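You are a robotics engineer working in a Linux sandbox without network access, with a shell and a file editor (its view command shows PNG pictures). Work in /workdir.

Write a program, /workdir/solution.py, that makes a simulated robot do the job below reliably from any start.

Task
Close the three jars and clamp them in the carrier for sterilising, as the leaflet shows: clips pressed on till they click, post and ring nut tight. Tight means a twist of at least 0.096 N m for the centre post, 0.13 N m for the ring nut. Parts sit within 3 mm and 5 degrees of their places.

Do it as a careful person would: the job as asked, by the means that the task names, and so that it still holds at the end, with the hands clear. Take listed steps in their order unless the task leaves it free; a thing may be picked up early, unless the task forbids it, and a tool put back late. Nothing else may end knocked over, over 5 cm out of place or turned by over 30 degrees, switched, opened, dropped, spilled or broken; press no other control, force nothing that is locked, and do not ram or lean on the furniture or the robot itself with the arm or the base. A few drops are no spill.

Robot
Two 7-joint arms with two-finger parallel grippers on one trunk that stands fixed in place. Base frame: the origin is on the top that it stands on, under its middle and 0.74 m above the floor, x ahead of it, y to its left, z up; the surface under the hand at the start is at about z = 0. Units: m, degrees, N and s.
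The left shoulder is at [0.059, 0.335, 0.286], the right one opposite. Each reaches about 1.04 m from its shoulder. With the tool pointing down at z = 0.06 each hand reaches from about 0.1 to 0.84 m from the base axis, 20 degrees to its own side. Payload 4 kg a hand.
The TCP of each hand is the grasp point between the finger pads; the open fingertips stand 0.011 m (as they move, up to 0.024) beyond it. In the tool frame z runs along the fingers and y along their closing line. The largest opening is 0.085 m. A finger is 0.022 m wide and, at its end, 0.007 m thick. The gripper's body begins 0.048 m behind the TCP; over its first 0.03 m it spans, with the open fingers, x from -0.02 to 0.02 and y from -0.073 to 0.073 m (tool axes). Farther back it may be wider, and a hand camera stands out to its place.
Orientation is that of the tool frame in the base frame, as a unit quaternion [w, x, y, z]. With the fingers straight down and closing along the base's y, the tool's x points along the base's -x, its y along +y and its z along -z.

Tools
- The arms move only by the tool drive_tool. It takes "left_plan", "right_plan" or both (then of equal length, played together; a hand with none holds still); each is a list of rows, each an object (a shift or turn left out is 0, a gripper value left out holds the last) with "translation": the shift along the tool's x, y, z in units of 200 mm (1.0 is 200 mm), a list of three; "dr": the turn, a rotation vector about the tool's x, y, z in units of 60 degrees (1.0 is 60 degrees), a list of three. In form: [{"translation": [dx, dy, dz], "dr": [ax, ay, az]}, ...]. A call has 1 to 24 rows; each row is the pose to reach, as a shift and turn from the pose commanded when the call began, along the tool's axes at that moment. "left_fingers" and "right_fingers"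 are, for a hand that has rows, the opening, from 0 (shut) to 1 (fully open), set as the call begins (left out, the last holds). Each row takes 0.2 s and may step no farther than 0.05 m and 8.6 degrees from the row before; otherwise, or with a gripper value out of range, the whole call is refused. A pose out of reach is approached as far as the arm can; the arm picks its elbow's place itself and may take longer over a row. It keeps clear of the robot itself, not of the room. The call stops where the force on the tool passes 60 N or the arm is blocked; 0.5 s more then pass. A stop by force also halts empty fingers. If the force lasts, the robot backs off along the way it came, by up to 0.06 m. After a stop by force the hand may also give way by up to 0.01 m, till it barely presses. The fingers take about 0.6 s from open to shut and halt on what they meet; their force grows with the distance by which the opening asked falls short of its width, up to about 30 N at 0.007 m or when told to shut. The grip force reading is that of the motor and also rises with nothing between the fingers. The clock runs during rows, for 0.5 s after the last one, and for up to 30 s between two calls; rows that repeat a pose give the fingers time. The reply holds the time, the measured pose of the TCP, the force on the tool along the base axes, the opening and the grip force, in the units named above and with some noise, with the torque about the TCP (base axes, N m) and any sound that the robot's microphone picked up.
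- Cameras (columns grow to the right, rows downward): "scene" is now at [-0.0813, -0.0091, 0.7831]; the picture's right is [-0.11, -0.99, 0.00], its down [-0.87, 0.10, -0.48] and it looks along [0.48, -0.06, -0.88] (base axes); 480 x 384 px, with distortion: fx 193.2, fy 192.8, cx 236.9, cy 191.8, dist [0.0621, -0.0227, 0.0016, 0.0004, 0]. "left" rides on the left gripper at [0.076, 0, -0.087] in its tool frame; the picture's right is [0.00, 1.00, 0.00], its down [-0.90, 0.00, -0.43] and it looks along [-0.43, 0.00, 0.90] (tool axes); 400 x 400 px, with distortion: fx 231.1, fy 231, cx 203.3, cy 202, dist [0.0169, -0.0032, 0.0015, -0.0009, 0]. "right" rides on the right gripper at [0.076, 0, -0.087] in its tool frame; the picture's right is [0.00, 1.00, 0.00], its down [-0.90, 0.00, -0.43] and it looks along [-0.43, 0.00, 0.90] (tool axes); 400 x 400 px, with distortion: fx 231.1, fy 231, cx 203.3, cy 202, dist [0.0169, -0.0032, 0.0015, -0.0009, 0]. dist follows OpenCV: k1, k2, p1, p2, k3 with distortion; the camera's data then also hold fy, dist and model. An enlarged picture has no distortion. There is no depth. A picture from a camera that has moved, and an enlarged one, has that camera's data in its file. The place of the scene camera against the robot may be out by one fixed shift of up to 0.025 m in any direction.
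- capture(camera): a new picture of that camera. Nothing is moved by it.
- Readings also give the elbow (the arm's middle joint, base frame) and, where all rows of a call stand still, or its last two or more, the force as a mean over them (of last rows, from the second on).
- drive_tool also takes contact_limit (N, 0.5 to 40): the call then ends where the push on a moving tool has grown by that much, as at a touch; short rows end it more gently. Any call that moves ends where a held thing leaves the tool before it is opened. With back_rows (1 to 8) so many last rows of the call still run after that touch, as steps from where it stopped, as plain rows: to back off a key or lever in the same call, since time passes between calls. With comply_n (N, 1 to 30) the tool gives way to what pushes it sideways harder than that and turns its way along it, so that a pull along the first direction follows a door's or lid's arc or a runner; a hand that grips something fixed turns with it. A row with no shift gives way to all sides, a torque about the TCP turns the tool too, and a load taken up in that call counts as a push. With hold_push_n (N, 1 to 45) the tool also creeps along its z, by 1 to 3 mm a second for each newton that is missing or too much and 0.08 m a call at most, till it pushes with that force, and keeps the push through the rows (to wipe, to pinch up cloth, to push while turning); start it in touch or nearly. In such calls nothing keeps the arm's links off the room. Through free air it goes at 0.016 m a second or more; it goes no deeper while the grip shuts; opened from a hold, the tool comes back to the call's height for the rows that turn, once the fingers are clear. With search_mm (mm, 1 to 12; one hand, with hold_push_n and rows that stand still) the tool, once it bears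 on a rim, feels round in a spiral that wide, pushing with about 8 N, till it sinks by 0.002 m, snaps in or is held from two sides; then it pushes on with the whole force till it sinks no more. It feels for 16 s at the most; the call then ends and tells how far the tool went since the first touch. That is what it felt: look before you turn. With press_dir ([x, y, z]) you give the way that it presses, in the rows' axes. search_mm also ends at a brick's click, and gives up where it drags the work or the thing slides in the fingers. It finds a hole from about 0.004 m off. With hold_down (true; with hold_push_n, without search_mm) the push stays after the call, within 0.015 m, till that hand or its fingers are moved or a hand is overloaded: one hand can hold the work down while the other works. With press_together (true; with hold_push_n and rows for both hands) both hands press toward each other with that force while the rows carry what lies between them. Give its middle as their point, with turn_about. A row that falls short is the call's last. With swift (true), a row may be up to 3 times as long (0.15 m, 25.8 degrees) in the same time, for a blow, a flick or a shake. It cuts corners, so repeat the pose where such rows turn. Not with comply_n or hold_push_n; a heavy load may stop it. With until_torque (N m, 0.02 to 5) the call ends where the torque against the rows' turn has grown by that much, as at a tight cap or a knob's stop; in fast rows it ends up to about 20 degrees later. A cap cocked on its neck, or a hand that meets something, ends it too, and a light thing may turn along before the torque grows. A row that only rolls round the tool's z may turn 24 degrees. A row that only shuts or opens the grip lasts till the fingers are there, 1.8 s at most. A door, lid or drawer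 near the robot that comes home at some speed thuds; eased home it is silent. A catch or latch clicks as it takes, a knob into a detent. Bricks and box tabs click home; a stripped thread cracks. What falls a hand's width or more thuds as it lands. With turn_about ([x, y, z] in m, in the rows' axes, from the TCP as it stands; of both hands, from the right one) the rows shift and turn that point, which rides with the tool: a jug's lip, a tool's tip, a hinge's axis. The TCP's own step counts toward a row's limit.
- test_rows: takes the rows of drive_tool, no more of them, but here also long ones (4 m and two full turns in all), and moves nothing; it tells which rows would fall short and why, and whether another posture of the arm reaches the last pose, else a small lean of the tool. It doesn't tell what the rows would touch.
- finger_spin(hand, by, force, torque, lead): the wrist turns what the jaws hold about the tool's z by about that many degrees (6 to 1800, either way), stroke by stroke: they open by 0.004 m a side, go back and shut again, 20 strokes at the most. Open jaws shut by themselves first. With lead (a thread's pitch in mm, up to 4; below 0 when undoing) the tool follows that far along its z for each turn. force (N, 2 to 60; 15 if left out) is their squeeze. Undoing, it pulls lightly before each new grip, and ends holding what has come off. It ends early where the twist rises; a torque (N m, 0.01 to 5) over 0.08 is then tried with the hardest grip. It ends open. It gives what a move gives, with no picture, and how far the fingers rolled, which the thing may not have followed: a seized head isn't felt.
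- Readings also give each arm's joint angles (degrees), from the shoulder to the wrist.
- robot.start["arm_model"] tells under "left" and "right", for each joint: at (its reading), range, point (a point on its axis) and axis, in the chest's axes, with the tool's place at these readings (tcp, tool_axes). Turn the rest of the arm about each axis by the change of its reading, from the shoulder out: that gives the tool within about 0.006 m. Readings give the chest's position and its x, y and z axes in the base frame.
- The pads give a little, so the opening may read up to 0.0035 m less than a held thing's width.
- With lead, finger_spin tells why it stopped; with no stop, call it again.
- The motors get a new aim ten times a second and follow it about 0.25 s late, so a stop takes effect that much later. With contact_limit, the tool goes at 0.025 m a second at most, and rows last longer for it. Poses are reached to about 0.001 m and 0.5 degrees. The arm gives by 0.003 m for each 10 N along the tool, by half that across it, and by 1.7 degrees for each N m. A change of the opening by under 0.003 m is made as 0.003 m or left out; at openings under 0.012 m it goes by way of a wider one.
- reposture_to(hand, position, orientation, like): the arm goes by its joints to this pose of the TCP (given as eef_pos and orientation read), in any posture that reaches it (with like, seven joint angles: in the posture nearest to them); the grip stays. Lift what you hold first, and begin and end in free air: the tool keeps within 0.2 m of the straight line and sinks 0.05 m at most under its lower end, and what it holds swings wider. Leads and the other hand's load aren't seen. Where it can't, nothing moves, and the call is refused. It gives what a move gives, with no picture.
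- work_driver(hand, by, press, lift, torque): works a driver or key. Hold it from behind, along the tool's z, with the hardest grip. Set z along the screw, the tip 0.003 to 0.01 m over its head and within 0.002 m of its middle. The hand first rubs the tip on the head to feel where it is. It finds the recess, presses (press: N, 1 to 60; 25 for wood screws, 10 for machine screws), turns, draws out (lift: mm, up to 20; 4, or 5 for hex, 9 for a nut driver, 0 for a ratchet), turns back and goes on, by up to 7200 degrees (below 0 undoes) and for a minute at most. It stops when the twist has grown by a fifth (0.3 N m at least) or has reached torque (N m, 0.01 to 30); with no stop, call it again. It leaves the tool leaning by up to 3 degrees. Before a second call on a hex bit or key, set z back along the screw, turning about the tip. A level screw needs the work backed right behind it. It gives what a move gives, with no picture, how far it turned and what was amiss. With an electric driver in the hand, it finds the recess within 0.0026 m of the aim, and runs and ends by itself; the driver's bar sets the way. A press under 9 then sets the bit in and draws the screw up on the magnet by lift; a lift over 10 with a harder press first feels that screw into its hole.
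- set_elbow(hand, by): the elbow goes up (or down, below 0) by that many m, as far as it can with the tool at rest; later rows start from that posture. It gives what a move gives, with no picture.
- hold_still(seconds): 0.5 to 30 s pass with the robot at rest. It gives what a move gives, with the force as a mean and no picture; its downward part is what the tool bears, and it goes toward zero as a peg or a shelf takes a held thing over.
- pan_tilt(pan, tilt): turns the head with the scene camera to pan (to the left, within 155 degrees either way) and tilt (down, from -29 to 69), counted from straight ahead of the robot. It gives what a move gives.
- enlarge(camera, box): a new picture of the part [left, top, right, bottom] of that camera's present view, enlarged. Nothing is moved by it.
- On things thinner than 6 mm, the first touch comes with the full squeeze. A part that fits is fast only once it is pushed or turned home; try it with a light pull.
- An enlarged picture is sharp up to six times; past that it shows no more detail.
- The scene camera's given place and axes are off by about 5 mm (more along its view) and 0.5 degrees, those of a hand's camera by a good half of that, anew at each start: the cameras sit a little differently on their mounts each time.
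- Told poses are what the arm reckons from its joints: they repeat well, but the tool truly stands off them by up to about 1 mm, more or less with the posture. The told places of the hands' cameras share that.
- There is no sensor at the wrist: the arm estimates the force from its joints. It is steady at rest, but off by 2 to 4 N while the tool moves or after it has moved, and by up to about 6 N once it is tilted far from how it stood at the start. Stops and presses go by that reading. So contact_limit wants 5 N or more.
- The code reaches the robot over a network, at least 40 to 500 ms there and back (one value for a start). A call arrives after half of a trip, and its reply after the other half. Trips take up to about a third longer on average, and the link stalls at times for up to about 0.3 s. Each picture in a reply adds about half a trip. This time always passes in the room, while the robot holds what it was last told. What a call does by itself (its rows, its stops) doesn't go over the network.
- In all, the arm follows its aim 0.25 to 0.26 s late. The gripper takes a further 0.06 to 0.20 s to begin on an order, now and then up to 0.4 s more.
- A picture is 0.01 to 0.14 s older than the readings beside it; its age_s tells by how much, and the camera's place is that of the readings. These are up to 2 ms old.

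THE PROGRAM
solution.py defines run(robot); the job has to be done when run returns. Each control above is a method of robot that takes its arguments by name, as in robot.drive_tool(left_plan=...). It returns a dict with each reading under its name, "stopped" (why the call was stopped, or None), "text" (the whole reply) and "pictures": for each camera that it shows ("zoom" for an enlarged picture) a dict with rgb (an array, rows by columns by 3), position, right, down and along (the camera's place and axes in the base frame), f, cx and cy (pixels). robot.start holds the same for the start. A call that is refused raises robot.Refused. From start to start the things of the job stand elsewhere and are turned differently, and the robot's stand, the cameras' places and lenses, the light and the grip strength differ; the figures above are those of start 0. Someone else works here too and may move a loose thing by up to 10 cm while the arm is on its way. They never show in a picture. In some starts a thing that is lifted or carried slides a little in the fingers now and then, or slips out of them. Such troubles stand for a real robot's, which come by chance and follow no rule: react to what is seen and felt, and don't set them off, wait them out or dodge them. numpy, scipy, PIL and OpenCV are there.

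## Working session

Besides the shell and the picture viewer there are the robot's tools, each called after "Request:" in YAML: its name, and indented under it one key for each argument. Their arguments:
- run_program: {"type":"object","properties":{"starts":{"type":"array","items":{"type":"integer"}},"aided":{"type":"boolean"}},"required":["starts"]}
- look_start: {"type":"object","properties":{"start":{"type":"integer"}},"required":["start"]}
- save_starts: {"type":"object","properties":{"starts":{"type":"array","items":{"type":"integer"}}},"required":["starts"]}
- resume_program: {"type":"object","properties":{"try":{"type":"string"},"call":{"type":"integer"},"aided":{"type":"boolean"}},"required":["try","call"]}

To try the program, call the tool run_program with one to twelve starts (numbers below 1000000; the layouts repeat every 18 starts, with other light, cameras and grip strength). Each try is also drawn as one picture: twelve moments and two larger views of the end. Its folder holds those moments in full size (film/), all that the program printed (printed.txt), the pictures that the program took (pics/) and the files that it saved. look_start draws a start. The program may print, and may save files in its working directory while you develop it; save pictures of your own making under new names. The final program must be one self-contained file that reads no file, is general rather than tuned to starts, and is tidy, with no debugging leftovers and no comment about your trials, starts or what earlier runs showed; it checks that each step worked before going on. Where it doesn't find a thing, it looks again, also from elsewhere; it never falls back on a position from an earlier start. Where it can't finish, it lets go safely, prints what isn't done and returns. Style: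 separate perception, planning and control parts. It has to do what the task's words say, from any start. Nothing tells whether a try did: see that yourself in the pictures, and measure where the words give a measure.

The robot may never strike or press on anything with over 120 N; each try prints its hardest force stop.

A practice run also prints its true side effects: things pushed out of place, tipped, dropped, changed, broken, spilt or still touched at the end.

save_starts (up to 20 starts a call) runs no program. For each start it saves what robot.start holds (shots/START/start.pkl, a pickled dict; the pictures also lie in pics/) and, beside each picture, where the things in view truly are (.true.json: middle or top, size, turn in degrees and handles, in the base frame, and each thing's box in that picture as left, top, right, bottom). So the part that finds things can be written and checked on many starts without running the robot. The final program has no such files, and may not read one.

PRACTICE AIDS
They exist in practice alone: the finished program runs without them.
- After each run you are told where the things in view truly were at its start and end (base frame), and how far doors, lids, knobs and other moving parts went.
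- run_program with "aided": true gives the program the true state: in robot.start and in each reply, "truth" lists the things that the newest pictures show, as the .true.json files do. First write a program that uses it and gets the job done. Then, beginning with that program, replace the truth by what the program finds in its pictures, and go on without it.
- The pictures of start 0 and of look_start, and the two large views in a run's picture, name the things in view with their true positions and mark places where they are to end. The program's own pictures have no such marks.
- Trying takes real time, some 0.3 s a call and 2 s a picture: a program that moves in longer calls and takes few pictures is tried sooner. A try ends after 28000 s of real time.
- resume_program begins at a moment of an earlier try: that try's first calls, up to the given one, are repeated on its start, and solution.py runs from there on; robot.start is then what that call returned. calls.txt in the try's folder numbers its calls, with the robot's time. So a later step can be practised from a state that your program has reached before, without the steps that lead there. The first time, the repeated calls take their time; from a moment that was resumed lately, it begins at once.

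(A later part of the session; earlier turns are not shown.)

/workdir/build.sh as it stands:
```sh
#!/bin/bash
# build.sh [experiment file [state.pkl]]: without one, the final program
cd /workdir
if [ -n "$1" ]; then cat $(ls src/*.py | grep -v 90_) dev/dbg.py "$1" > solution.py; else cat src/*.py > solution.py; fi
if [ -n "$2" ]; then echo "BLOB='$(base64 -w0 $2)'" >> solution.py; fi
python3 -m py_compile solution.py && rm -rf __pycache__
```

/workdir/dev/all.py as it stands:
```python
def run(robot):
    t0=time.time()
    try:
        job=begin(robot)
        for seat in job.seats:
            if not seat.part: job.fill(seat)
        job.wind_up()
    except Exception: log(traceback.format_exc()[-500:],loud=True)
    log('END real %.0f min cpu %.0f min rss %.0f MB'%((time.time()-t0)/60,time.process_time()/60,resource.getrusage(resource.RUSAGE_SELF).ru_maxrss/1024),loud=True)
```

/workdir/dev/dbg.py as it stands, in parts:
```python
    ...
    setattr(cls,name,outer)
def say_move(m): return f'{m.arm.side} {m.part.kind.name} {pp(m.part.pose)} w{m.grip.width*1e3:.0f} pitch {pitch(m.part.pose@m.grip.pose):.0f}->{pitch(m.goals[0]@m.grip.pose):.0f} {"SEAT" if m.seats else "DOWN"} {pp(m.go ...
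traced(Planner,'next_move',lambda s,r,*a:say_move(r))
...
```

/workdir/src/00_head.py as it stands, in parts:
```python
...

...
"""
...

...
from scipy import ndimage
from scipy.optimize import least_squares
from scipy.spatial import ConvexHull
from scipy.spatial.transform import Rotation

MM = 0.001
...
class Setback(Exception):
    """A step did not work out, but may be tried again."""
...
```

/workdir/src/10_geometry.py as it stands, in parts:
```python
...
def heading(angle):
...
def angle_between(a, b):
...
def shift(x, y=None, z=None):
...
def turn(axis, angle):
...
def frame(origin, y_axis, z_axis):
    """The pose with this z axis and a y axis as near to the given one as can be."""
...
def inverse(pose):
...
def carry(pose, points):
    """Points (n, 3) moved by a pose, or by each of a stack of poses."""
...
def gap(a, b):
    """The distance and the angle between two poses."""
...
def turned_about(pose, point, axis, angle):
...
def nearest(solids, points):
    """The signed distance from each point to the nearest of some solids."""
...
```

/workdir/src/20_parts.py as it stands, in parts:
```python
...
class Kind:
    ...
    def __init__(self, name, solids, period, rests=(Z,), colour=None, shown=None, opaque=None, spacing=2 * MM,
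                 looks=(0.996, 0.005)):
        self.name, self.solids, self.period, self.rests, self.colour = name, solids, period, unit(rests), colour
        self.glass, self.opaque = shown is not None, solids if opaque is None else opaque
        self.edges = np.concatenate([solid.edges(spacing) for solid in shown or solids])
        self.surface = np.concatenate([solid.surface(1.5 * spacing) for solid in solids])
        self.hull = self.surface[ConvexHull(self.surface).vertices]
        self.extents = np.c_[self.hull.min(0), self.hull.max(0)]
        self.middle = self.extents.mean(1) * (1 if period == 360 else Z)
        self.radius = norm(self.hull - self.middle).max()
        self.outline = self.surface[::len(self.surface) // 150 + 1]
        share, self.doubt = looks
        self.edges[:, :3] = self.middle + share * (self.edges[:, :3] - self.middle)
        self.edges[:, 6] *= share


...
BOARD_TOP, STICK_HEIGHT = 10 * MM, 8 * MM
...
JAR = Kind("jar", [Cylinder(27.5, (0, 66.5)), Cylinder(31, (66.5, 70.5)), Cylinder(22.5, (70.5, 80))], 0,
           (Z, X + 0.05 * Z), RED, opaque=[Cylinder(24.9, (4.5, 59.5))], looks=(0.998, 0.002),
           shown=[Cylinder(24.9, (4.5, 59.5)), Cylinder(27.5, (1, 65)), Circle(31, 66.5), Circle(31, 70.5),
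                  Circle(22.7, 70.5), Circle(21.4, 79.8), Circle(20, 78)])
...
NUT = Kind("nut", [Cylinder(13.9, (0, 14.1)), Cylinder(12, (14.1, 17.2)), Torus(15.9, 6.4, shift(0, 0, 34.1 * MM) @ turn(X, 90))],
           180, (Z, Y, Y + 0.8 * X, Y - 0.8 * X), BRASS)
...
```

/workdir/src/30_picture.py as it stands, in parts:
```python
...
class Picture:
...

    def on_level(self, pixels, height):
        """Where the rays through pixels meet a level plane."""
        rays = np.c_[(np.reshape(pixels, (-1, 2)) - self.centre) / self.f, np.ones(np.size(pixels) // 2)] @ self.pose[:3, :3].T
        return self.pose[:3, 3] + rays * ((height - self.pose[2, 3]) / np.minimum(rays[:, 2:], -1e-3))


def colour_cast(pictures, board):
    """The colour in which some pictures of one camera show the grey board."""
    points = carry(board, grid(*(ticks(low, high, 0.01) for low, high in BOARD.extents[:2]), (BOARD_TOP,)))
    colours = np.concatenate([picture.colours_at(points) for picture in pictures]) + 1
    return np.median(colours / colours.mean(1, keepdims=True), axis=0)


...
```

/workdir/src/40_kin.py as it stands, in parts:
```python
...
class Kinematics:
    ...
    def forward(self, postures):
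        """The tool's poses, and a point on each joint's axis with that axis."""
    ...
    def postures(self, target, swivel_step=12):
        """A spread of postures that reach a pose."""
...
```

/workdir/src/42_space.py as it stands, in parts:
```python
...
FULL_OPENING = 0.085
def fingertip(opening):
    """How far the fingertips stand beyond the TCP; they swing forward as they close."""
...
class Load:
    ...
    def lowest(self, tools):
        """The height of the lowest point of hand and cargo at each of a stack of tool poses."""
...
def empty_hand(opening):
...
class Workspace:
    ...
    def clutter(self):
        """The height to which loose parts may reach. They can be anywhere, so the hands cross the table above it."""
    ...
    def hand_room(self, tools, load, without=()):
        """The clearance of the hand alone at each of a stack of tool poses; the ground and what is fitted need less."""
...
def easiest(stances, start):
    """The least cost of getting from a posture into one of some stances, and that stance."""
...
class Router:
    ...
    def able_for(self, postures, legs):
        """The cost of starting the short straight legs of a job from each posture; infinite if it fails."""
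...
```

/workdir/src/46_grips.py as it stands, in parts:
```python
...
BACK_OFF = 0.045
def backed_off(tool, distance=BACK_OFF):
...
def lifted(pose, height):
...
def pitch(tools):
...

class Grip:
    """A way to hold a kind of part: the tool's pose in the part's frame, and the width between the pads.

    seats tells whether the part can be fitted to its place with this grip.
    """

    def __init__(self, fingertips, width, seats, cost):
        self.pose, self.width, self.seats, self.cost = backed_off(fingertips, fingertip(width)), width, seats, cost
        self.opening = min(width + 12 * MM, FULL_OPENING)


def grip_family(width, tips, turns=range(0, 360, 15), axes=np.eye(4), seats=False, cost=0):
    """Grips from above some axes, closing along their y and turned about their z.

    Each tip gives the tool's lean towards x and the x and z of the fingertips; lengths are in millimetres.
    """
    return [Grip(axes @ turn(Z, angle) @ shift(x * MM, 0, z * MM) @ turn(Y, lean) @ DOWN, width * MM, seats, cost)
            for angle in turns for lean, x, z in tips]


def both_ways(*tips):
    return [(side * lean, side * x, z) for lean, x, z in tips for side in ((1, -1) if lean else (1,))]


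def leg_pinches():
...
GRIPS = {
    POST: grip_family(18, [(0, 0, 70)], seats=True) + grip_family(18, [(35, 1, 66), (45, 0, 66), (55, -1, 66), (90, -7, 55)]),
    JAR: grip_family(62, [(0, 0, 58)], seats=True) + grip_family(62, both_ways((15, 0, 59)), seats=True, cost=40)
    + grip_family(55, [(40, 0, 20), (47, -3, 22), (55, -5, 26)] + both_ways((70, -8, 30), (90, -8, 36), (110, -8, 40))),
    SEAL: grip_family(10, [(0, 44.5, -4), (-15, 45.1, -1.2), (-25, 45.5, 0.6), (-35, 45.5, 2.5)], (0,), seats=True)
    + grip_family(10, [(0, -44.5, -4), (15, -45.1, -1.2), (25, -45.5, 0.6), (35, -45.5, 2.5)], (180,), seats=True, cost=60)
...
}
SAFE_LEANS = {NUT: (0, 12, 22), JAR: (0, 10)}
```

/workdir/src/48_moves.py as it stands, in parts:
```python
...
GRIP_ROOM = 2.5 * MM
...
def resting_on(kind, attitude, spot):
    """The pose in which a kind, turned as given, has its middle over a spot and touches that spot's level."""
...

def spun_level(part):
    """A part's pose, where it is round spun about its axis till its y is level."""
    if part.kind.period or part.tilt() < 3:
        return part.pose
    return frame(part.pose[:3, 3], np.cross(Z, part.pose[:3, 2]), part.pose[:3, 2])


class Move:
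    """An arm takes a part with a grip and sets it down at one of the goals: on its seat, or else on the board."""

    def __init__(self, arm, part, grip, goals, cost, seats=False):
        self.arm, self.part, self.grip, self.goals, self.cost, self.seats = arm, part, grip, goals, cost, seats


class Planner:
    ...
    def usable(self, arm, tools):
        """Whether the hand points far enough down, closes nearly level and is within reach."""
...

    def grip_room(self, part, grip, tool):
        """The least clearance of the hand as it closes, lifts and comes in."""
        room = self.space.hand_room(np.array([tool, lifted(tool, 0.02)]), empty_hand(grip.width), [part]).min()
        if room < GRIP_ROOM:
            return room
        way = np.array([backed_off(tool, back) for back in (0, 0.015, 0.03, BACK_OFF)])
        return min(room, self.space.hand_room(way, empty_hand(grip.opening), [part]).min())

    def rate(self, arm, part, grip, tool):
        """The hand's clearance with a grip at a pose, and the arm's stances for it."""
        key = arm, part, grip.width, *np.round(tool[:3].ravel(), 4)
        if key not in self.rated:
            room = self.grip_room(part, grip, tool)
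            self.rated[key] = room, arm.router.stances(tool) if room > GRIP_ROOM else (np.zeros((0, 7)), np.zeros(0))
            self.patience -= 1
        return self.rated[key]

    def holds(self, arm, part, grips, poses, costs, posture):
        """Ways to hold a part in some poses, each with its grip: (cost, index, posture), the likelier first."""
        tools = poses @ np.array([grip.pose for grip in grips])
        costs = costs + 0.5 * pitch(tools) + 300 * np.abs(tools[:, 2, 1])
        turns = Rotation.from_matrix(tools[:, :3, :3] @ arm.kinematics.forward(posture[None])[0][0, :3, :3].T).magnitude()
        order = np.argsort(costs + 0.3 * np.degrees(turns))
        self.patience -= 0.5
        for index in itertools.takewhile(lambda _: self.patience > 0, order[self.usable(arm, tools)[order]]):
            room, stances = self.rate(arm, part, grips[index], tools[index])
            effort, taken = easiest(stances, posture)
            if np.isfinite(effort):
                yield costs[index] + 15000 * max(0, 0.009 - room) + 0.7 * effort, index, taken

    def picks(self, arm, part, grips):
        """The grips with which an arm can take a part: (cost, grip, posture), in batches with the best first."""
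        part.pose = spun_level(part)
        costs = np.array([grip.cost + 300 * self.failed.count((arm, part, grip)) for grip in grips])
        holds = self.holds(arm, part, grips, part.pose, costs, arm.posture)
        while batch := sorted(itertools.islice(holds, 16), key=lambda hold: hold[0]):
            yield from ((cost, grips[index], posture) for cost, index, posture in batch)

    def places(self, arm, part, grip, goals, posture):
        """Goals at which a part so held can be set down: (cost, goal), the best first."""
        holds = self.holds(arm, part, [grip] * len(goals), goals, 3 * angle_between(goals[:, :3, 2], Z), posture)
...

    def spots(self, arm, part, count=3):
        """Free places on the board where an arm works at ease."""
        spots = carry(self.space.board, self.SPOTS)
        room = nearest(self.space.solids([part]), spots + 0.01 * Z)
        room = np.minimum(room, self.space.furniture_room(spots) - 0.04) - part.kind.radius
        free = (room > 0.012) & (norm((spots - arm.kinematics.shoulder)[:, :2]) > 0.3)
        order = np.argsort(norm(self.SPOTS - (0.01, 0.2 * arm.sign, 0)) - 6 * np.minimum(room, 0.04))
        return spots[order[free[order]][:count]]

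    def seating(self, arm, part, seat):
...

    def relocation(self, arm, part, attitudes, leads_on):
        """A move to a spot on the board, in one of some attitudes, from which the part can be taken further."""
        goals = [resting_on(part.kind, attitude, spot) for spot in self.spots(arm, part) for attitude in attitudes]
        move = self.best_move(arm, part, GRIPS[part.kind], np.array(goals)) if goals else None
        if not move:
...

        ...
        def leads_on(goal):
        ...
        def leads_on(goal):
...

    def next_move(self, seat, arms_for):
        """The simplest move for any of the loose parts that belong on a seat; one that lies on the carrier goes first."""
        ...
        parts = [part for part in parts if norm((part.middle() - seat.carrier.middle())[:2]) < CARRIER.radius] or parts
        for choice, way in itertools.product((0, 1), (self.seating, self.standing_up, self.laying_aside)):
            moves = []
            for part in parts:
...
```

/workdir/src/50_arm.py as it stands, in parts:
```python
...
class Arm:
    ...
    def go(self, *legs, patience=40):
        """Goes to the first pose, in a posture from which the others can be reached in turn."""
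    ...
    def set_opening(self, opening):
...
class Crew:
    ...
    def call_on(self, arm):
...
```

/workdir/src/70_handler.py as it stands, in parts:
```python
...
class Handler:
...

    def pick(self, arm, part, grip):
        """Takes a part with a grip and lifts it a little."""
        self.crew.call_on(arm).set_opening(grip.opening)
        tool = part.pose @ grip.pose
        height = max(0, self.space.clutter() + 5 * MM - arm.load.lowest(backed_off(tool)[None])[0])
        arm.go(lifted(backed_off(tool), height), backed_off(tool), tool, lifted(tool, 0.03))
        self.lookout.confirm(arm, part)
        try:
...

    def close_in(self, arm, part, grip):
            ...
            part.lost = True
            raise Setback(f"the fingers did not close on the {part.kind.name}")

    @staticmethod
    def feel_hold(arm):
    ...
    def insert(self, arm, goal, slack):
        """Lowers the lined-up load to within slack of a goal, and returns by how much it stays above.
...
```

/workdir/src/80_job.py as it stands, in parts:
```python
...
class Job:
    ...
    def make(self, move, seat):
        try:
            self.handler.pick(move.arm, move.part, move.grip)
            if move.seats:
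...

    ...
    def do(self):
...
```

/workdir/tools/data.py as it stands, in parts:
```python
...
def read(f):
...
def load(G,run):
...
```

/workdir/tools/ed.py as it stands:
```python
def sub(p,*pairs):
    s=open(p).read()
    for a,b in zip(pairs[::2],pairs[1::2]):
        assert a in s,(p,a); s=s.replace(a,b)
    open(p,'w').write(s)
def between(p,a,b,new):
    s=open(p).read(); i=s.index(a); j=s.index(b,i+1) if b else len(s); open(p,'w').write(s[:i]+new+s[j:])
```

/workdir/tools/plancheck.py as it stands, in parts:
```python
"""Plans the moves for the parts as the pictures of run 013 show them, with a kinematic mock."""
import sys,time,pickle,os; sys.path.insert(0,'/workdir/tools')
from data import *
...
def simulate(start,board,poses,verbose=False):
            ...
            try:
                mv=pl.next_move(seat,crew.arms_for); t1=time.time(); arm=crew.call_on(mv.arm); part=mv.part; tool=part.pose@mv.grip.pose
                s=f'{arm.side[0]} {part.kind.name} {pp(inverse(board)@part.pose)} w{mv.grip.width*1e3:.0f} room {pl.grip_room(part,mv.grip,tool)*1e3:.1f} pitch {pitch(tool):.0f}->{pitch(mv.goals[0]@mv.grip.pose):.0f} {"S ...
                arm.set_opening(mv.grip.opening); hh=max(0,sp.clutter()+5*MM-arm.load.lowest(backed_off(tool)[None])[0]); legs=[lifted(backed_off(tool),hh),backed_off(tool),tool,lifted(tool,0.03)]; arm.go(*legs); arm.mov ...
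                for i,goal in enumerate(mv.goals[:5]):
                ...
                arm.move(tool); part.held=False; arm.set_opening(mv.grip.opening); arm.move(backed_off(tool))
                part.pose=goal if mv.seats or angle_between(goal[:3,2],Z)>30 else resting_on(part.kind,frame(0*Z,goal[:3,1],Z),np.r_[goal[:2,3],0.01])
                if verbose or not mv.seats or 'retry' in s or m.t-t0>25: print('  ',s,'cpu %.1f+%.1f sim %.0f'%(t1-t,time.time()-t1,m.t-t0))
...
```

```bash
cd /workdir && export OMP_NUM_THREADS=1 && cat > /tmp/e5.py <<'E'
import sys; sys.path.insert(0,'/workdir/tools')
from ed import *
p='/workdir/src/46_grips.py'
between(p,'class Grip:','def grip_family','''class Grip:
    """A way to hold a kind of part: the tool's pose in the part's frame, and the width between the pads.

    seats tells whether the part can be fitted to its place with this grip. approach is the tool's pose before
    the fingers close; where it differs, they turn the part in line as they do.
    """

    def __init__(self, fingertips, width, seats, cost):
        self.pose = self.approach = backed_off(fingertips, fingertip(width))
        self.width, self.opening, self.seats, self.cost = width, min(width + 12 * MM, FULL_OPENING), seats, cost

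    def askew(self, axis, angle):
        twin = copy.copy(self)
        twin.approach = self.pose @ turned_about(np.eye(4), (fingertip(self.width) - 6 * MM) * Z, axis, angle)
        twin.opening, twin.cost = self.opening + 0.35 * MM * angle, self.cost + 5 * angle
        return twin

    def fits_round(self, kind):
        """Whether the open hand comes in without touching the part."""
        way = np.array([inverse(backed_off(self.approach, back)) for back in (0, 0.01, 0.02)])
        return nearest(empty_hand(self.opening).solids, carry(way, kind.surface)).min() > 2 * MM


''')
sub(p,'''SAFE_LEANS = {NUT: (0, 12, 22), JAR: (0, 10)}
''','''SAFE_LEANS = {NUT: (0, 12, 22), JAR: (0, 10)}


@functools.cache
def skew_grips(kind):
    """Grips that come in askew on the thin places of a kind, for where there is no room for any other."""
    grips = [grip.askew(turn(Y, way)[:3, 0], angle) for grip in GRIPS[kind] if grip.width < 15 * MM
             for angle in (18, 33) for way in range(0, 360, 45)]
    return [grip for grip in grips if grip.fits_round(kind)]
''')
p='/workdir/src/48_moves.py'
sub(p,'''def spun_level(part):''','''def come_to_rest(kind, pose):
    """The pose that a part takes on the board once it is let go: that of the nearest of its rests."""
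    up = max((pose[:3, :3] @ (rest * (side, side, 1)) for rest in kind.rests for side in (1, -1)), key=lambda up: up[2])
    attitude = turn(np.cross(up, Z), angle_between(up, Z)) @ shift(-pose[:3, 3]) @ pose
    return resting_on(kind, attitude, np.r_[carry(pose, kind.middle)[:2], BOARD_TOP])


def with_up(up):
    """Attitudes, turned all ways, in which a direction of a part points up."""
    return [turn(Z, yaw) @ inverse(frame(np.zeros(3), np.cross(up, Z + 0.1 * X), up)) for yaw in range(0, 360, 30)]


def spun_level(part):''')
between(p,'    def grip_room','    def spots','''    def grip_room(self, part, grip, tool):
        """The least clearance of the hand as it closes, lifts and comes in."""
        room = self.space.hand_room(np.array([tool, lifted(tool, 0.02)]), empty_hand(grip.width), [part]).min()
        if room < GRIP_ROOM:
            return room
        way = np.array([backed_off(tool, back) for back in (0, 0.015, 0.03, BACK_OFF)])
        return min(room, self.space.hand_room(way, empty_hand(grip.opening), [part]).min())

    def rate(self, arm, part, grip, tool):
        """The hand's clearance with a grip at a pose, and the arm's stances for it."""
        key = arm, part, grip.width, *np.round(tool[:3].ravel(), 4)
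        if key not in self.rated:
            room = self.grip_room(part, grip, tool)
            self.rated[key] = room, arm.router.stances(tool) if room > GRIP_ROOM else (np.zeros((0, 7)), np.zeros(0))
            self.patience -= 1
        return self.rated[key]

    def holds(self, arm, part, grips, tools, costs, posture):
        """Ways to hold a part with the tool in some poses, each with its grip: (cost, index, posture), the likelier first."""
        costs = costs + 0.5 * pitch(tools) + 300 * np.abs(tools[:, 2, 1])
        turns = Rotation.from_matrix(tools[:, :3, :3] @ arm.kinematics.forward(posture[None])[0][0, :3, :3].T).magnitude()
        order = np.argsort(costs + 0.3 * np.degrees(turns))
        self.patience -= 0.5
        for index in itertools.takewhile(lambda _: self.patience > 0, order[self.usable(arm, tools)[order]]):
            room, stances = self.rate(arm, part, grips[index], tools[index])
            effort, taken = easiest(stances, posture)
            if np.isfinite(effort):
                yield costs[index] + 15000 * max(0, 0.009 - room) + 0.7 * effort, index, taken

    def picks(self, arm, part, grips):
        """The grips with which an arm can take a part: (cost, grip, posture), in batches with the best first."""
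        part.pose = spun_level(part)
        costs = np.array([grip.cost + 300 * self.failed.count((arm, part, grip)) for grip in grips])
        tools = part.pose @ np.reshape([grip.approach for grip in grips], (-1, 4, 4))
        holds = self.holds(arm, part, grips, tools, costs, arm.posture) if grips else iter(())
        while batch := sorted(itertools.islice(holds, 16), key=lambda hold: hold[0]):
            yield from ((cost, grips[index], posture) for cost, index, posture in batch)

    def places(self, arm, part, grip, goals, posture):
        """Goals at which a part so held can be set down: (cost, goal), the best first."""
        costs = 3 * angle_between(goals[:, :3, 2], Z)
        holds = self.holds(arm, part, [grip] * len(goals), goals @ grip.pose, costs, posture)
        return [(cost, goals[index]) for cost, index, _ in sorted(itertools.islice(holds, 12), key=lambda hold: hold[0])]

    def way_to(self, part, grip):
        """The tool's poses as it comes from above the clutter, takes a part and lifts it."""
        tool = part.pose @ grip.approach
        height = self.space.clutter() + 5 * MM - empty_hand(grip.opening).lowest(backed_off(tool)[None])[0]
        return [lifted(backed_off(tool), max(height, 0)), backed_off(tool), tool, lifted(tool, 0.03)]

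    def can_take(self, arm, part, grip, way):
        """Whether the arm can go all the way, and the part has room to turn in line with the fingers."""
        turned = carry(way[2] @ inverse(grip.pose), part.kind.outline)
        return (nearest(self.space.ground + self.space.furniture, turned).min() > -3 * MM
                and np.isfinite(arm.router.able_for(arm.kinematics.postures(way[0]), way)).any())

    def best_move(self, arm, part, grips, goals, seats=False):
        moves = []
        for cost, grip, posture in self.picks(arm, part, grips):
            way, places = self.way_to(part, grip), self.places(arm, part, grip, goals, posture)
            if places and self.can_take(arm, part, grip, way):
                moves.append(Move(arm, part, grip, way, [goal for _, goal in places], cost + places[0][0], seats))
            if len(moves) == 3:
                break
        return min(moves, key=lambda move: move.cost, default=None)

''')
between(p,'    def relocation','    def next_move','''    def relocation(self, arm, part, grips, attitudes, leads_on):
        """A move to a spot on the board, in one of some attitudes, from which the part can be taken further."""
        goals = [resting_on(part.kind, attitude, spot) for spot in self.spots(arm, part) for attitude in attitudes]
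        move = self.best_move(arm, part, grips, np.array(goals)) if goals else None
        if not move:
            return None
        pose, good = part.pose, []
        for goal in move.goals:
            part.pose = come_to_rest(part.kind, goal)
            if len(good) < 3 and leads_on():
                good.append(goal)
        part.pose, move.goals = pose, good
        return move if good else None

    def standing_up(self, arm, part, seat):
        """A move that leaves a part standing, or leaning so little that it comes to stand."""
        attitudes = [turn(Z, yaw) @ turn(heading(way), lean) for lean in SAFE_LEANS.get(part.kind, (0,))
                     for way in range(0, 360, 30 if lean else 360) for yaw in range(0, 360, 30)]
        return self.relocation(arm, part, GRIPS[part.kind], attitudes, lambda: self.seating(arm, part, seat))

    def laying_aside(self, arm, part, seat, grips=None):
        """A move that leaves a part lying flat, or else as it lies now, but so that it can be seated or stood up next."""
        flat = [attitude for rest in part.kind.rests[1:2] if abs(rest[2]) < 0.5
                for side in (1, -1) for attitude in with_up(rest * (side, side, 1))]
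        moves = (self.relocation(arm, part, GRIPS[part.kind] if grips is None else grips, attitudes,
                                 lambda: self.seating(arm, part, seat) or self.standing_up(arm, part, seat))
                 for attitudes in (flat, with_up(part.pose[2, :3])))
        return next(filter(None, moves), None)

    def digging_out(self, arm, part, seat):
        return self.laying_aside(arm, part, seat, skew_grips(part.kind))

''')
sub(p,'''        for choice, way in itertools.product((0, 1), (self.seating, self.standing_up, self.laying_aside)):
''','''        ways = [(choice, way) for choice in (0, 1) for way in (self.seating, self.standing_up, self.laying_aside)]
        for choice, way in ways + [(0, self.digging_out), (1, self.digging_out)]:
''',
'''    """An arm takes a part with a grip and sets it down at one of the goals: on its seat, or else on the board."""

    def __init__(self, arm, part, grip, goals, cost, seats=False):
        self.arm, self.part, self.grip, self.goals, self.cost, self.seats = arm, part, grip, goals, cost, seats
''','''    """An arm comes along a way, takes a part with a grip and sets it down at one of the goals: on its seat, or on the board."""

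    def __init__(self, arm, part, grip, way, goals, cost, seats):
        self.arm, self.part, self.grip, self.way = arm, part, grip, way
        self.goals, self.cost, self.seats = goals, cost, seats
''')
p='/workdir/src/70_handler.py'
sub(p,'''    def pick(self, arm, part, grip):
        """Takes a part with a grip and lifts it a little."""
        self.crew.call_on(arm).set_opening(grip.opening)
        tool = part.pose @ grip.pose
        height = max(0, self.space.clutter() + 5 * MM - arm.load.lowest(backed_off(tool)[None])[0])
        arm.go(lifted(backed_off(tool), height), backed_off(tool), tool, lifted(tool, 0.03))
''','''    def pick(self, move):
        """Takes the part of a move and lifts it a little."""
        arm, part, grip = self.crew.call_on(move.arm), move.part, move.grip
        arm.set_opening(grip.opening)
        arm.go(*move.way)
''','''        tool = part.pose @ grip.pose
        reply''','''        tool = part.pose @ grip.approach
        reply''','''            raise Setback(f"the fingers did not close on the {part.kind.name}")
''','''            raise Setback(f"the fingers did not close on the {part.kind.name}")
        part.pose = tool @ inverse(grip.pose)
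''')
sub('/workdir/src/80_job.py','self.handler.pick(move.arm, move.part, move.grip)','self.handler.pick(move)')
sub('/workdir/tools/plancheck.py',"tool=part.pose@mv.grip.pose\n","tool=part.pose@mv.grip.approach\n","hh=max(0,sp.clutter()+5*MM-arm.load.lowest(backed_off(tool)[None])[0]); legs=[lifted(backed_off(tool),hh),backed_off(tool),tool,lifted(tool,0.03)];","legs=mv.way;",
"part.pose=goal if mv.seats or angle_between(goal[:3,2],Z)>30 else resting_on(part.kind,frame(0*Z,goal[:3,1],Z),np.r_[goal[:2,3],0.01])","part.pose=goal if mv.seats else come_to_rest(part.kind,goal)",
"w{mv.grip.width*1e3:.0f} room","w{mv.grip.width*1e3:.0f}/{gap(mv.grip.pose,mv.grip.approach)[1]:.0f} room")
sub('/workdir/dev/dbg.py',"w{m.grip.width*1e3:.0f} pitch {pitch(m.part.pose@m.grip.pose):.0f}","w{m.grip.width*1e3:.0f}/{gap(m.grip.pose,m.grip.approach)[1]:.0f} pitch {pitch(m.part.pose@m.grip.approach):.0f}")
E
python3 /tmp/e5.py && ./build.sh dev/all.py && (timeout 550 python3 tools/plancheck.py 18 21 20 19 > /tmp/pc_a.txt 2>&1 & timeout 550 python3 tools/plancheck.py 23 24 25 26 > /tmp/pc_b.txt 2>&1; wait); cat /tmp/pc_a.txt /tmp/pc_b.txt | cut -c1-190
```

```text
   r clip (-153,-311,18|y121 t90) w68/0 room 4.8 pitch 45->45 DOWN (0,-270,10|y-30 t0) cost 251 cpu 2.3+0.7 sim 22
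   r clip (68,-261,17|y82 t89) w14/0 room 3.6 pitch 1->0 DOWN (34,-178,17|y54 t90) cost 470 cpu 17.5+0.2 sim 14
   r clip (34,-178,17|y54 t90) w68/0 room 3.5 pitch 35->55 DOWN (0,-230,10|y30 t0) cost 366 cpu 1.4+1.9 sim 34
   r clip (0,-230,10|y30 t0) w18/0 room 30.0 pitch 0->0 SEAT (-17,0,82|y90 t0) cost 169 cpu 0.1+0.9 sim 25
   l clip (-72,-267,17|y-70 t89) w68/0 room 3.0 pitch 1->0 DOWN (68,198,17|y-66 t90) cost 543 cpu 19.2+1.3 sim 22
   l clip (68,198,17|y-66 t90) w68/0 room 3.5 pitch 45->45 DOWN (50,190,10|y-30 t0) cost 307 cpu 1.8+0.3 sim 14
   l nut (-180,48,15|y88 t91) w28/0 room 7.0 pitch 19->53 DOWN (5,199,15|y-30 t22) cost 426 cpu 3.9+0.3 sim 17
0 sim 356
   r clip (60,-353,18|y165 t91) w68/0 room 4.4 pitch 56->35 DOWN (0,-150,10|y-120 t0) cost 236 cpu 2.2+0.2 sim 16
   r clip (-34,-232,18|y14 t89) w14/0 room 4.5 pitch 15->15 DOWN (-20,-228,17|y84 t90) cost 485 cpu 9.7+0.3 sim 14
   r clip (-20,-228,17|y84 t90) w68/0 room 3.5 pitch 45->45 DOWN (0,-270,10|y-30 t0) cost 272 cpu 1.8+0.2 sim 16
   FAIL clip there is no free way for the left arm l clip (-102,-320,17|y4 t89) w68/0 room 3.5 pitch 21->20 DOWN (30,192,17|y84 t90) cost 629
   l nut (-107,9,28|y151 t106) w28/0 room 5.9 pitch 20->20 DOWN (10,167,27|y-156 t106) cost 737 cpu 8.0+0.2 sim 14
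   l nut (11,166,24|y-156 t90) w28/0 room 10.1 pitch 15->53 DOWN (-41,195,15|y-60 t22) cost 369 cpu 4.5+0.6 sim 24
1 sim 315
   r clip (-53,-261,17|y-172 t90) w68/0 room 3.6 pitch 45->45 DOWN (0,-270,10|y-30 t0) cost 298 cpu 1.6+0.5 sim 21
   r clip (99,-349,17|y84 t91) w4/33 room 6.2 pitch 17->0 DOWN (-16,-178,17|y54 t90) cost 856 cpu 14.1+0.1 sim 13
   r clip (-16,-178,17|y54 t90) w68/0 room 3.5 pitch 35->55 DOWN (0,-270,10|y0 t0) cost 350 cpu 1.2+0.2 sim 15
   l clip (-135,-351,25|y-108 t117) w4/33 room 9.2 pitch 27->45 DOWN (68,198,17|y-66 t90) cost 884 (retry) cpu 13.1+1.8 sim 26
   l clip (-62,174,17|y144 t90) w68/0 room 3.5 pitch 55->35 DOWN (50,190,10|y120 t0) cost 279 cpu 1.5+0.2 sim 16
   l nut (-125,130,27|y38 t106) w28/0 room 8.1 pitch 16->0 DOWN (24,193,24|y84 t90) cost 358 cpu 6.4+0.2 sim 14
   l nut (24,193,24|y84 t90) w28/0 room 10.1 pitch 15->53 DOWN (-41,195,15|y-60 t22) cost 310 cpu 4.6+0.2 sim 19
2 sim 343
   l post (-110,69,11|y-13 t0) w18/0 room 30.0 pitch 0->0 SEAT (40,0,24|y-15 t0) cost 43 cpu 0.4+3.0 sim 34
   l jar (-132,163,12|y-7 t0) w62/0 room 30.0 pitch 0->0 SEAT (68,-49,19|y60 t0) cost 84 cpu 0.5+0.8 sim 29
   FAIL lid no lid can be reached 
   l clip (-91,-278,17|y-88 t88) w14/0 room 4.0 pitch 29->28 DOWN (58,172,17|y-156 t90) cost 556 cpu 36.7+1.1 sim 26
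   l clip (58,172,17|y-156 t90) w68/0 room 3.5 pitch 35->55 DOWN (-50,190,10|y-60 t0) cost 307 cpu 1.8+0.2 sim 16
   l clip (68,-302,18|y-36 t89) w14/0 room 4.8 pitch 28->28 DOWN (-58,208,17|y24 t90) cost 544 cpu 25.7+2.3 sim 24
   l clip (-58,208,17|y24 t90) w68/0 room 3.5 pitch 45->45 DOWN (-50,190,10|y-90 t0) cost 423 cpu 1.4+1.2 sim 28
   l clip (-53,-342,28|y-38 t118) w4/18 room 12.9 pitch 32->60 DOWN (-32,198,17|y-66 t90) cost 782 cpu 15.2+0.4 sim 17
   l clip (-32,198,17|y-66 t90) w68/0 room 3.5 pitch 35->55 DOWN (-50,190,10|y-60 t0) cost 331 cpu 2.2+0.2 sim 15
   l nut (-141,33,30|y-90 t121) w28/0 room 12.9 pitch 16->15 DOWN (16,212,24|y-36 t90) cost 364 cpu 5.2+0.1 sim 13
   l nut (16,212,24|y-36 t90) w28/0 room 10.1 pitch 15->53 DOWN (9,195,15|y-60 t22) cost 250 cpu 3.1+0.1 sim 12
3 sim 394
   l clip (45,-307,18|y-39 t89) w4/0 room 4.2 pitch 31->30 DOWN (68,198,17|y-66 t90) cost 693 cpu 25.8+1.8 sim 24
   l clip (68,198,17|y-66 t90) w68/0 room 3.5 pitch 45->45 DOWN (100,190,10|y-30 t0) cost 336 cpu 2.0+0.2 sim 15
   FAIL clip no way with load l clip (-71,-342,20|y-14 t108) w4/0 room 4.8 pitch 43->60 DOWN (18,198,17|y-66 t90) cost 751 (retry) (retry) l clip (-71,-342,20|y-14 t108) w4/0 room 4.8 pitch 
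   FAIL clip no clip can be reached 
   l nut (-117,10,10|y90 t0) w6/0 room 3.4 pitch 25->25 DOWN (0,190,10|y150 t0) cost 143 cpu 1.3+1.0 sim 16
5 sim 259
   l jar (183,174,27|y-0 t88) w55/0 room 22.1 pitch 2->3 DOWN (15,170,38|y30 t87) cost 327 cpu 8.7+0.1 sim 14
   l jar (15,170,38|y30 t87) w55/0 room 20.1 pitch 32->55 DOWN (-50,190,10|y-120 t0) cost 137 cpu 2.3+0.2 sim 17
   l jar (-184,152,27|y-172 t87) w55/0 room 18.8 pitch 23->23 DOWN (-65,170,38|y-150 t87) cost 353 cpu 4.2+0.1 sim 12
   l jar (-65,170,38|y-150 t87) w55/0 room 19.9 pitch 17->60 DOWN (-93,150,15|y180 t10) cost 197 cpu 2.3+0.2 sim 13
   r lid (-108,-199,10|y8 t0) w61/0 room 4.0 pitch 35->35 SEAT (68,-49,92|y-15 t0) cost 355 cpu 0.6+2.3 sim 33
   r clip (-47,-296,17|y93 t89) w68/0 room 3.5 pitch 44->45 DOWN (0,-230,10|y30 t0) cost 380 cpu 1.6+2.0 sim 36
   r clip (36,-355,16|y-90 t90) w14/0 room 3.8 pitch 20->28 DOWN (8,-288,17|y-156 t90) cost 555 cpu 4.8+0.3 sim 15
   r clip (8,-288,17|y-156 t90) w68/0 room 3.5 pitch 55->35 DOWN (0,-270,10|y-30 t0) cost 330 cpu 1.5+1.6 sim 41
   l clip (-128,-322,17|y-126 t88) w14/0 room 3.6 pitch 29->28 DOWN (-2,170,17|y174 t90) cost 556 cpu 6.7+1.6 sim 28
   l clip (-2,170,17|y174 t90) w18/0 room 3.5 pitch 45->45 DOWN (-50,190,10|y150 t0) cost 311 cpu 2.3+0.2 sim 15
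   l nut (-114,9,10|y90 t0) w6/0 room 6.3 pitch 25->25 DOWN (0,190,10|y60 t0) cost 170 cpu 1.0+0.2 sim 12
6 sim 450
   l seal (-92,290,18|y180 t0) w10/0 room 3.0 pitch 25->25 SEAT (68,-49,89|y-60 t0) cost 754 cpu 0.1+1.5 sim 26
   r clip (-0,-290,10|y90 t1) w14/0 room 8.7 pitch 30->30 DOWN (50,-190,10|y30 t0) cost 142 cpu 1.9+0.2 sim 15
   r clip (67,-305,17|y-169 t90) w68/0 room 3.2 pitch 45->45 DOWN (50,-270,10|y-30 t0) cost 318 cpu 1.3+0.3 sim 18
   l clip (-50,-342,25|y-32 t116) w4/0 room 11.0 pitch 35->35 DOWN (11,205,35|y-31 t116) cost 776 cpu 12.7+2.5 sim 32
   l clip (11,207,17|y-33 t90) w68/0 room 3.5 pitch 45->45 DOWN (100,190,10|y-30 t0) cost 369 cpu 2.1+0.6 sim 31
   l nut (-174,121,13|y69 t91) w28/0 room 2.9 pitch 19->53 DOWN (-41,155,15|y-60 t22) cost 524 cpu 2.0+0.7 sim 25
7 sim 362
   l jar (-118,157,12|y-15 t0) w62/0 room 30.0 pitch 0->0 SEAT (-17,0,19|y30 t0) cost 75 cpu 0.5+0.5 sim 27
   l jar (177,158,28|y2 t87) w55/0 room 13.8 pitch 3->3 DOWN (15,170,38|y30 t87) cost 307 cpu 4.1+0.2 sim 13
   l jar (15,170,38|y30 t87) w55/0 room 20.6 pitch 40->47 DOWN (50,190,10|y-90 t0) cost 202 cpu 2.3+0.3 sim 19
   r clip (100,-355,18|y165 t90) w18/0 room 4.6 pitch 0->0 DOWN (38,-246,17|y144 t90) cost 601 cpu 13.7+0.1 sim 14
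   r clip (38,-246,17|y144 t90) w68/0 room 3.5 pitch 45->45 DOWN (50,-230,10|y-30 t0) cost 322 cpu 2.0+0.2 sim 16
   r clip (-25,-298,18|y19 t89) w4/0 room 4.1 pitch 16->15 DOWN (-16,-178,17|y54 t90) cost 692 cpu 6.4+1.0 sim 18
   r clip (-62,-372,18|y-176 t91) w68/0 room 4.7 pitch 56->35 DOWN (-50,150,10|y-90 t0) cost 270 cpu 2.3+0.9 sim 21
   r clip (-16,-178,17|y54 t90) w68/0 room 3.5 pitch 35->55 DOWN (0,-270,10|y0 t0) cost 350 cpu 1.1+0.2 sim 18
   r nut (-170,50,14|y152 t89) w28/0 room 2.7 pitch 24->53 DOWN (-9,-185,15|y60 t22) cost 626 cpu 1.7+1.0 sim 30
   r nut (0,-190,10|y60 t0) w6/0 room 21.0 pitch 0->0 SEAT (40,0,138|y75 t0) cost 108 cpu 0.4+0.8 sim 26
8 sim 394
```

```bash
cd /workdir && ./build.sh dev/all.py && (python3 -m pyflakes solution.py 2>&1 | head; python3 -m pylint --version 2>&1 | head -1); grep -n "def pick" -A14 solution.py | head -40
```

```text
python3.13: No module named pyflakes
python3.13: No module named pylint
1541:    def picks(self, arm, part, grips):
1542-        """The grips with which an arm can take a part: (cost, grip, posture), in batches with the best first."""
1543-        part.pose = spun_level(part)
1544-        costs = np.array([grip.cost + 300 * self.failed.count((arm, part, grip)) for grip in grips])
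1545-        tools = part.pose @ np.reshape([grip.approach for grip in grips], (-1, 4, 4))
1546-        holds = self.holds(arm, part, grips, tools, costs, arm.posture) if grips else iter(())
1547-        while batch := sorted(itertools.islice(holds, 16), key=lambda hold: hold[0]):
1548-            yield from ((cost, grips[index], posture) for cost, index, posture in batch)
1549-
1550-    def places(self, arm, part, grip, goals, posture):
1551-        """Goals at which a part so held can be set down: (cost, goal), the best first."""
1552-        costs = 3 * angle_between(goals[:, :3, 2], Z)
1553-        holds = self.holds(arm, part, [grip] * len(goals), goals @ grip.pose, costs, posture)
1554-        return [(cost, goals[index]) for cost, index, _ in sorted(itertools.islice(holds, 12), key=lambda hold: hold[0])]
1555-
--
2129:    def pick(self, move):
2130-        """Takes the part of a move and lifts it a little."""
2131-        arm, part, grip = self.crew.call_on(move.arm), move.part, move.grip
2132-        arm.set_opening(grip.opening)
2133-        arm.go(*move.way)
2134-        self.lookout.confirm(arm, part)
2135-        try:
2136-            self.close_in(arm, part, grip)
2137-        except Setback:
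2138-            self.let_go(arm, grip.opening)
2139-            raise
2140-        self.lookout.measure_hold(arm, part, grip.width)
2141-        arm.move(lifted(arm.aim, 0.025), step=0.008)
2142-        self.check_hold(arm)
2143-
```

```bash
cd /workdir && cat > tools/lint.py <<'E'
"""Undefined and unused names, unknown attributes and long lines in the final program."""
import ast,glob,builtins,symtable,re,numpy as np,cv2,itertools,functools,contextlib,copy
from scipy.spatial.transform import Rotation
from scipy import ndimage
src=''.join(open(f).read() for f in sorted(glob.glob('/workdir/src/*.py'))); tree=ast.parse(src)
top=symtable.symtable(src,'s','exec'); defined={s.get_name() for s in top.get_symbols() if s.is_assigned() or s.is_imported() or s.is_namespace()}
used=set()
def walk(t):
    for s in t.get_symbols():
        n=s.get_name()
        if s.is_referenced() and (s.is_global() or t is top):
            used.add(n)
            if n not in defined and not hasattr(builtins,n): print('undefined',n,'in',t.get_name())
        if t.get_type()=='function' and s.is_local() and not s.is_referenced() and n not in('_','self','.0') and not any(n in c.get_identifiers() for c in t.get_children()): print('unused local',n,'in',t.get_name())
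    for c in t.get_children(): walk(c)
walk(top); print('unused',sorted(defined-used-{'run'}))
own=set(); read=set()
for n in ast.walk(tree):
    if isinstance(n,ast.ClassDef):
        for b in n.body:
            if isinstance(b,ast.FunctionDef): own.add(b.name)
            if isinstance(b,ast.Assign): own|={x.id for t in b.targets for x in ast.walk(t) if isinstance(x,ast.Name)}
    if isinstance(n,ast.Attribute): (own if isinstance(n.ctx,ast.Store) else read).add(n.attr)
lib=set().union(*(dir(m) for m in (np,np.ndarray,np.linalg,np.random,np.random.Generator,cv2,itertools,functools,contextlib,copy,Rotation,ndimage,list,dict,str,set)))
print('unknown attributes',sorted(read-own-lib)); print('unread attributes',sorted(a for a in own-read if not a.startswith('__')))
print('lines',src.count('\n'),'longest',max(map(len,src.split('\n'))),'over 120:',sum(len(l)>120 for l in src.split('\n')))
E
python3 tools/lint.py
```

```text
unused local spacing in polyline
unused local spacing in surface
unused local axis in edges
unused local out in edges
unused local points in nearest
unused local spacing in __init__
unused local points in colour_cast
unused local blockers in __init__
unused local level in attitudes
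unused local yaw in attitudes
unused local here in clarity
unused local points in balls
unused local fitted in clutter
unused local without in standing
unused local kinds in loose
unused local others in view_poses
unused local rim in view_poses
unused local direction in view_poses
unused local yaw in view_poses
unused local width in grip_family
unused local tips in grip_family
unused local axes in grip_family
unused local seats in grip_family
unused local cost in grip_family
unused local tips in leg_pinches
unused local origin in poses
unused local up in with_up
unused local attitudes in relocation
unused local point in wind
unused local lead in wind
unused local link in __init__
unused local point in blockers
unused local without in blockers
unused local yaw in calibrate
unused ['least_squares', 'slanted']
unknown attributes ['Refused', 'start', 'vertices']
unread attributes ['glass', 'on_level']
lines 2416 longest 135 over 120: 35
```

```bash
cd /workdir && python3 - <<'E'
import sys; sys.path.insert(0,'tools')
from ed import *
sub('src/00_head.py','from scipy.optimize import least_squares\n','')
sub('src/20_parts.py','self.glass, self.opaque = shown is not None, solids if opaque is None else opaque','self.opaque = solids if opaque is None else opaque')
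between('src/30_picture.py','\n    def on_level','\n\ndef colour_cast','')
sub('tools/lint.py',"        if t.get_type()=='function'","        if 0 and t.get_type()=='function'")
E
sed -n '/def inside/,/def colour_cast/p' src/30_picture.py; grep -n "on_level\|\.glass\|least_sq" -r dev/*.py tools/*.py | head; ./build.sh dev/all.py
```

```text
    def inside(self, pixels, border=2):
        return ((pixels > border) & (pixels < self.size - 1 - border)).all(-1)


def colour_cast(pictures, board):
```

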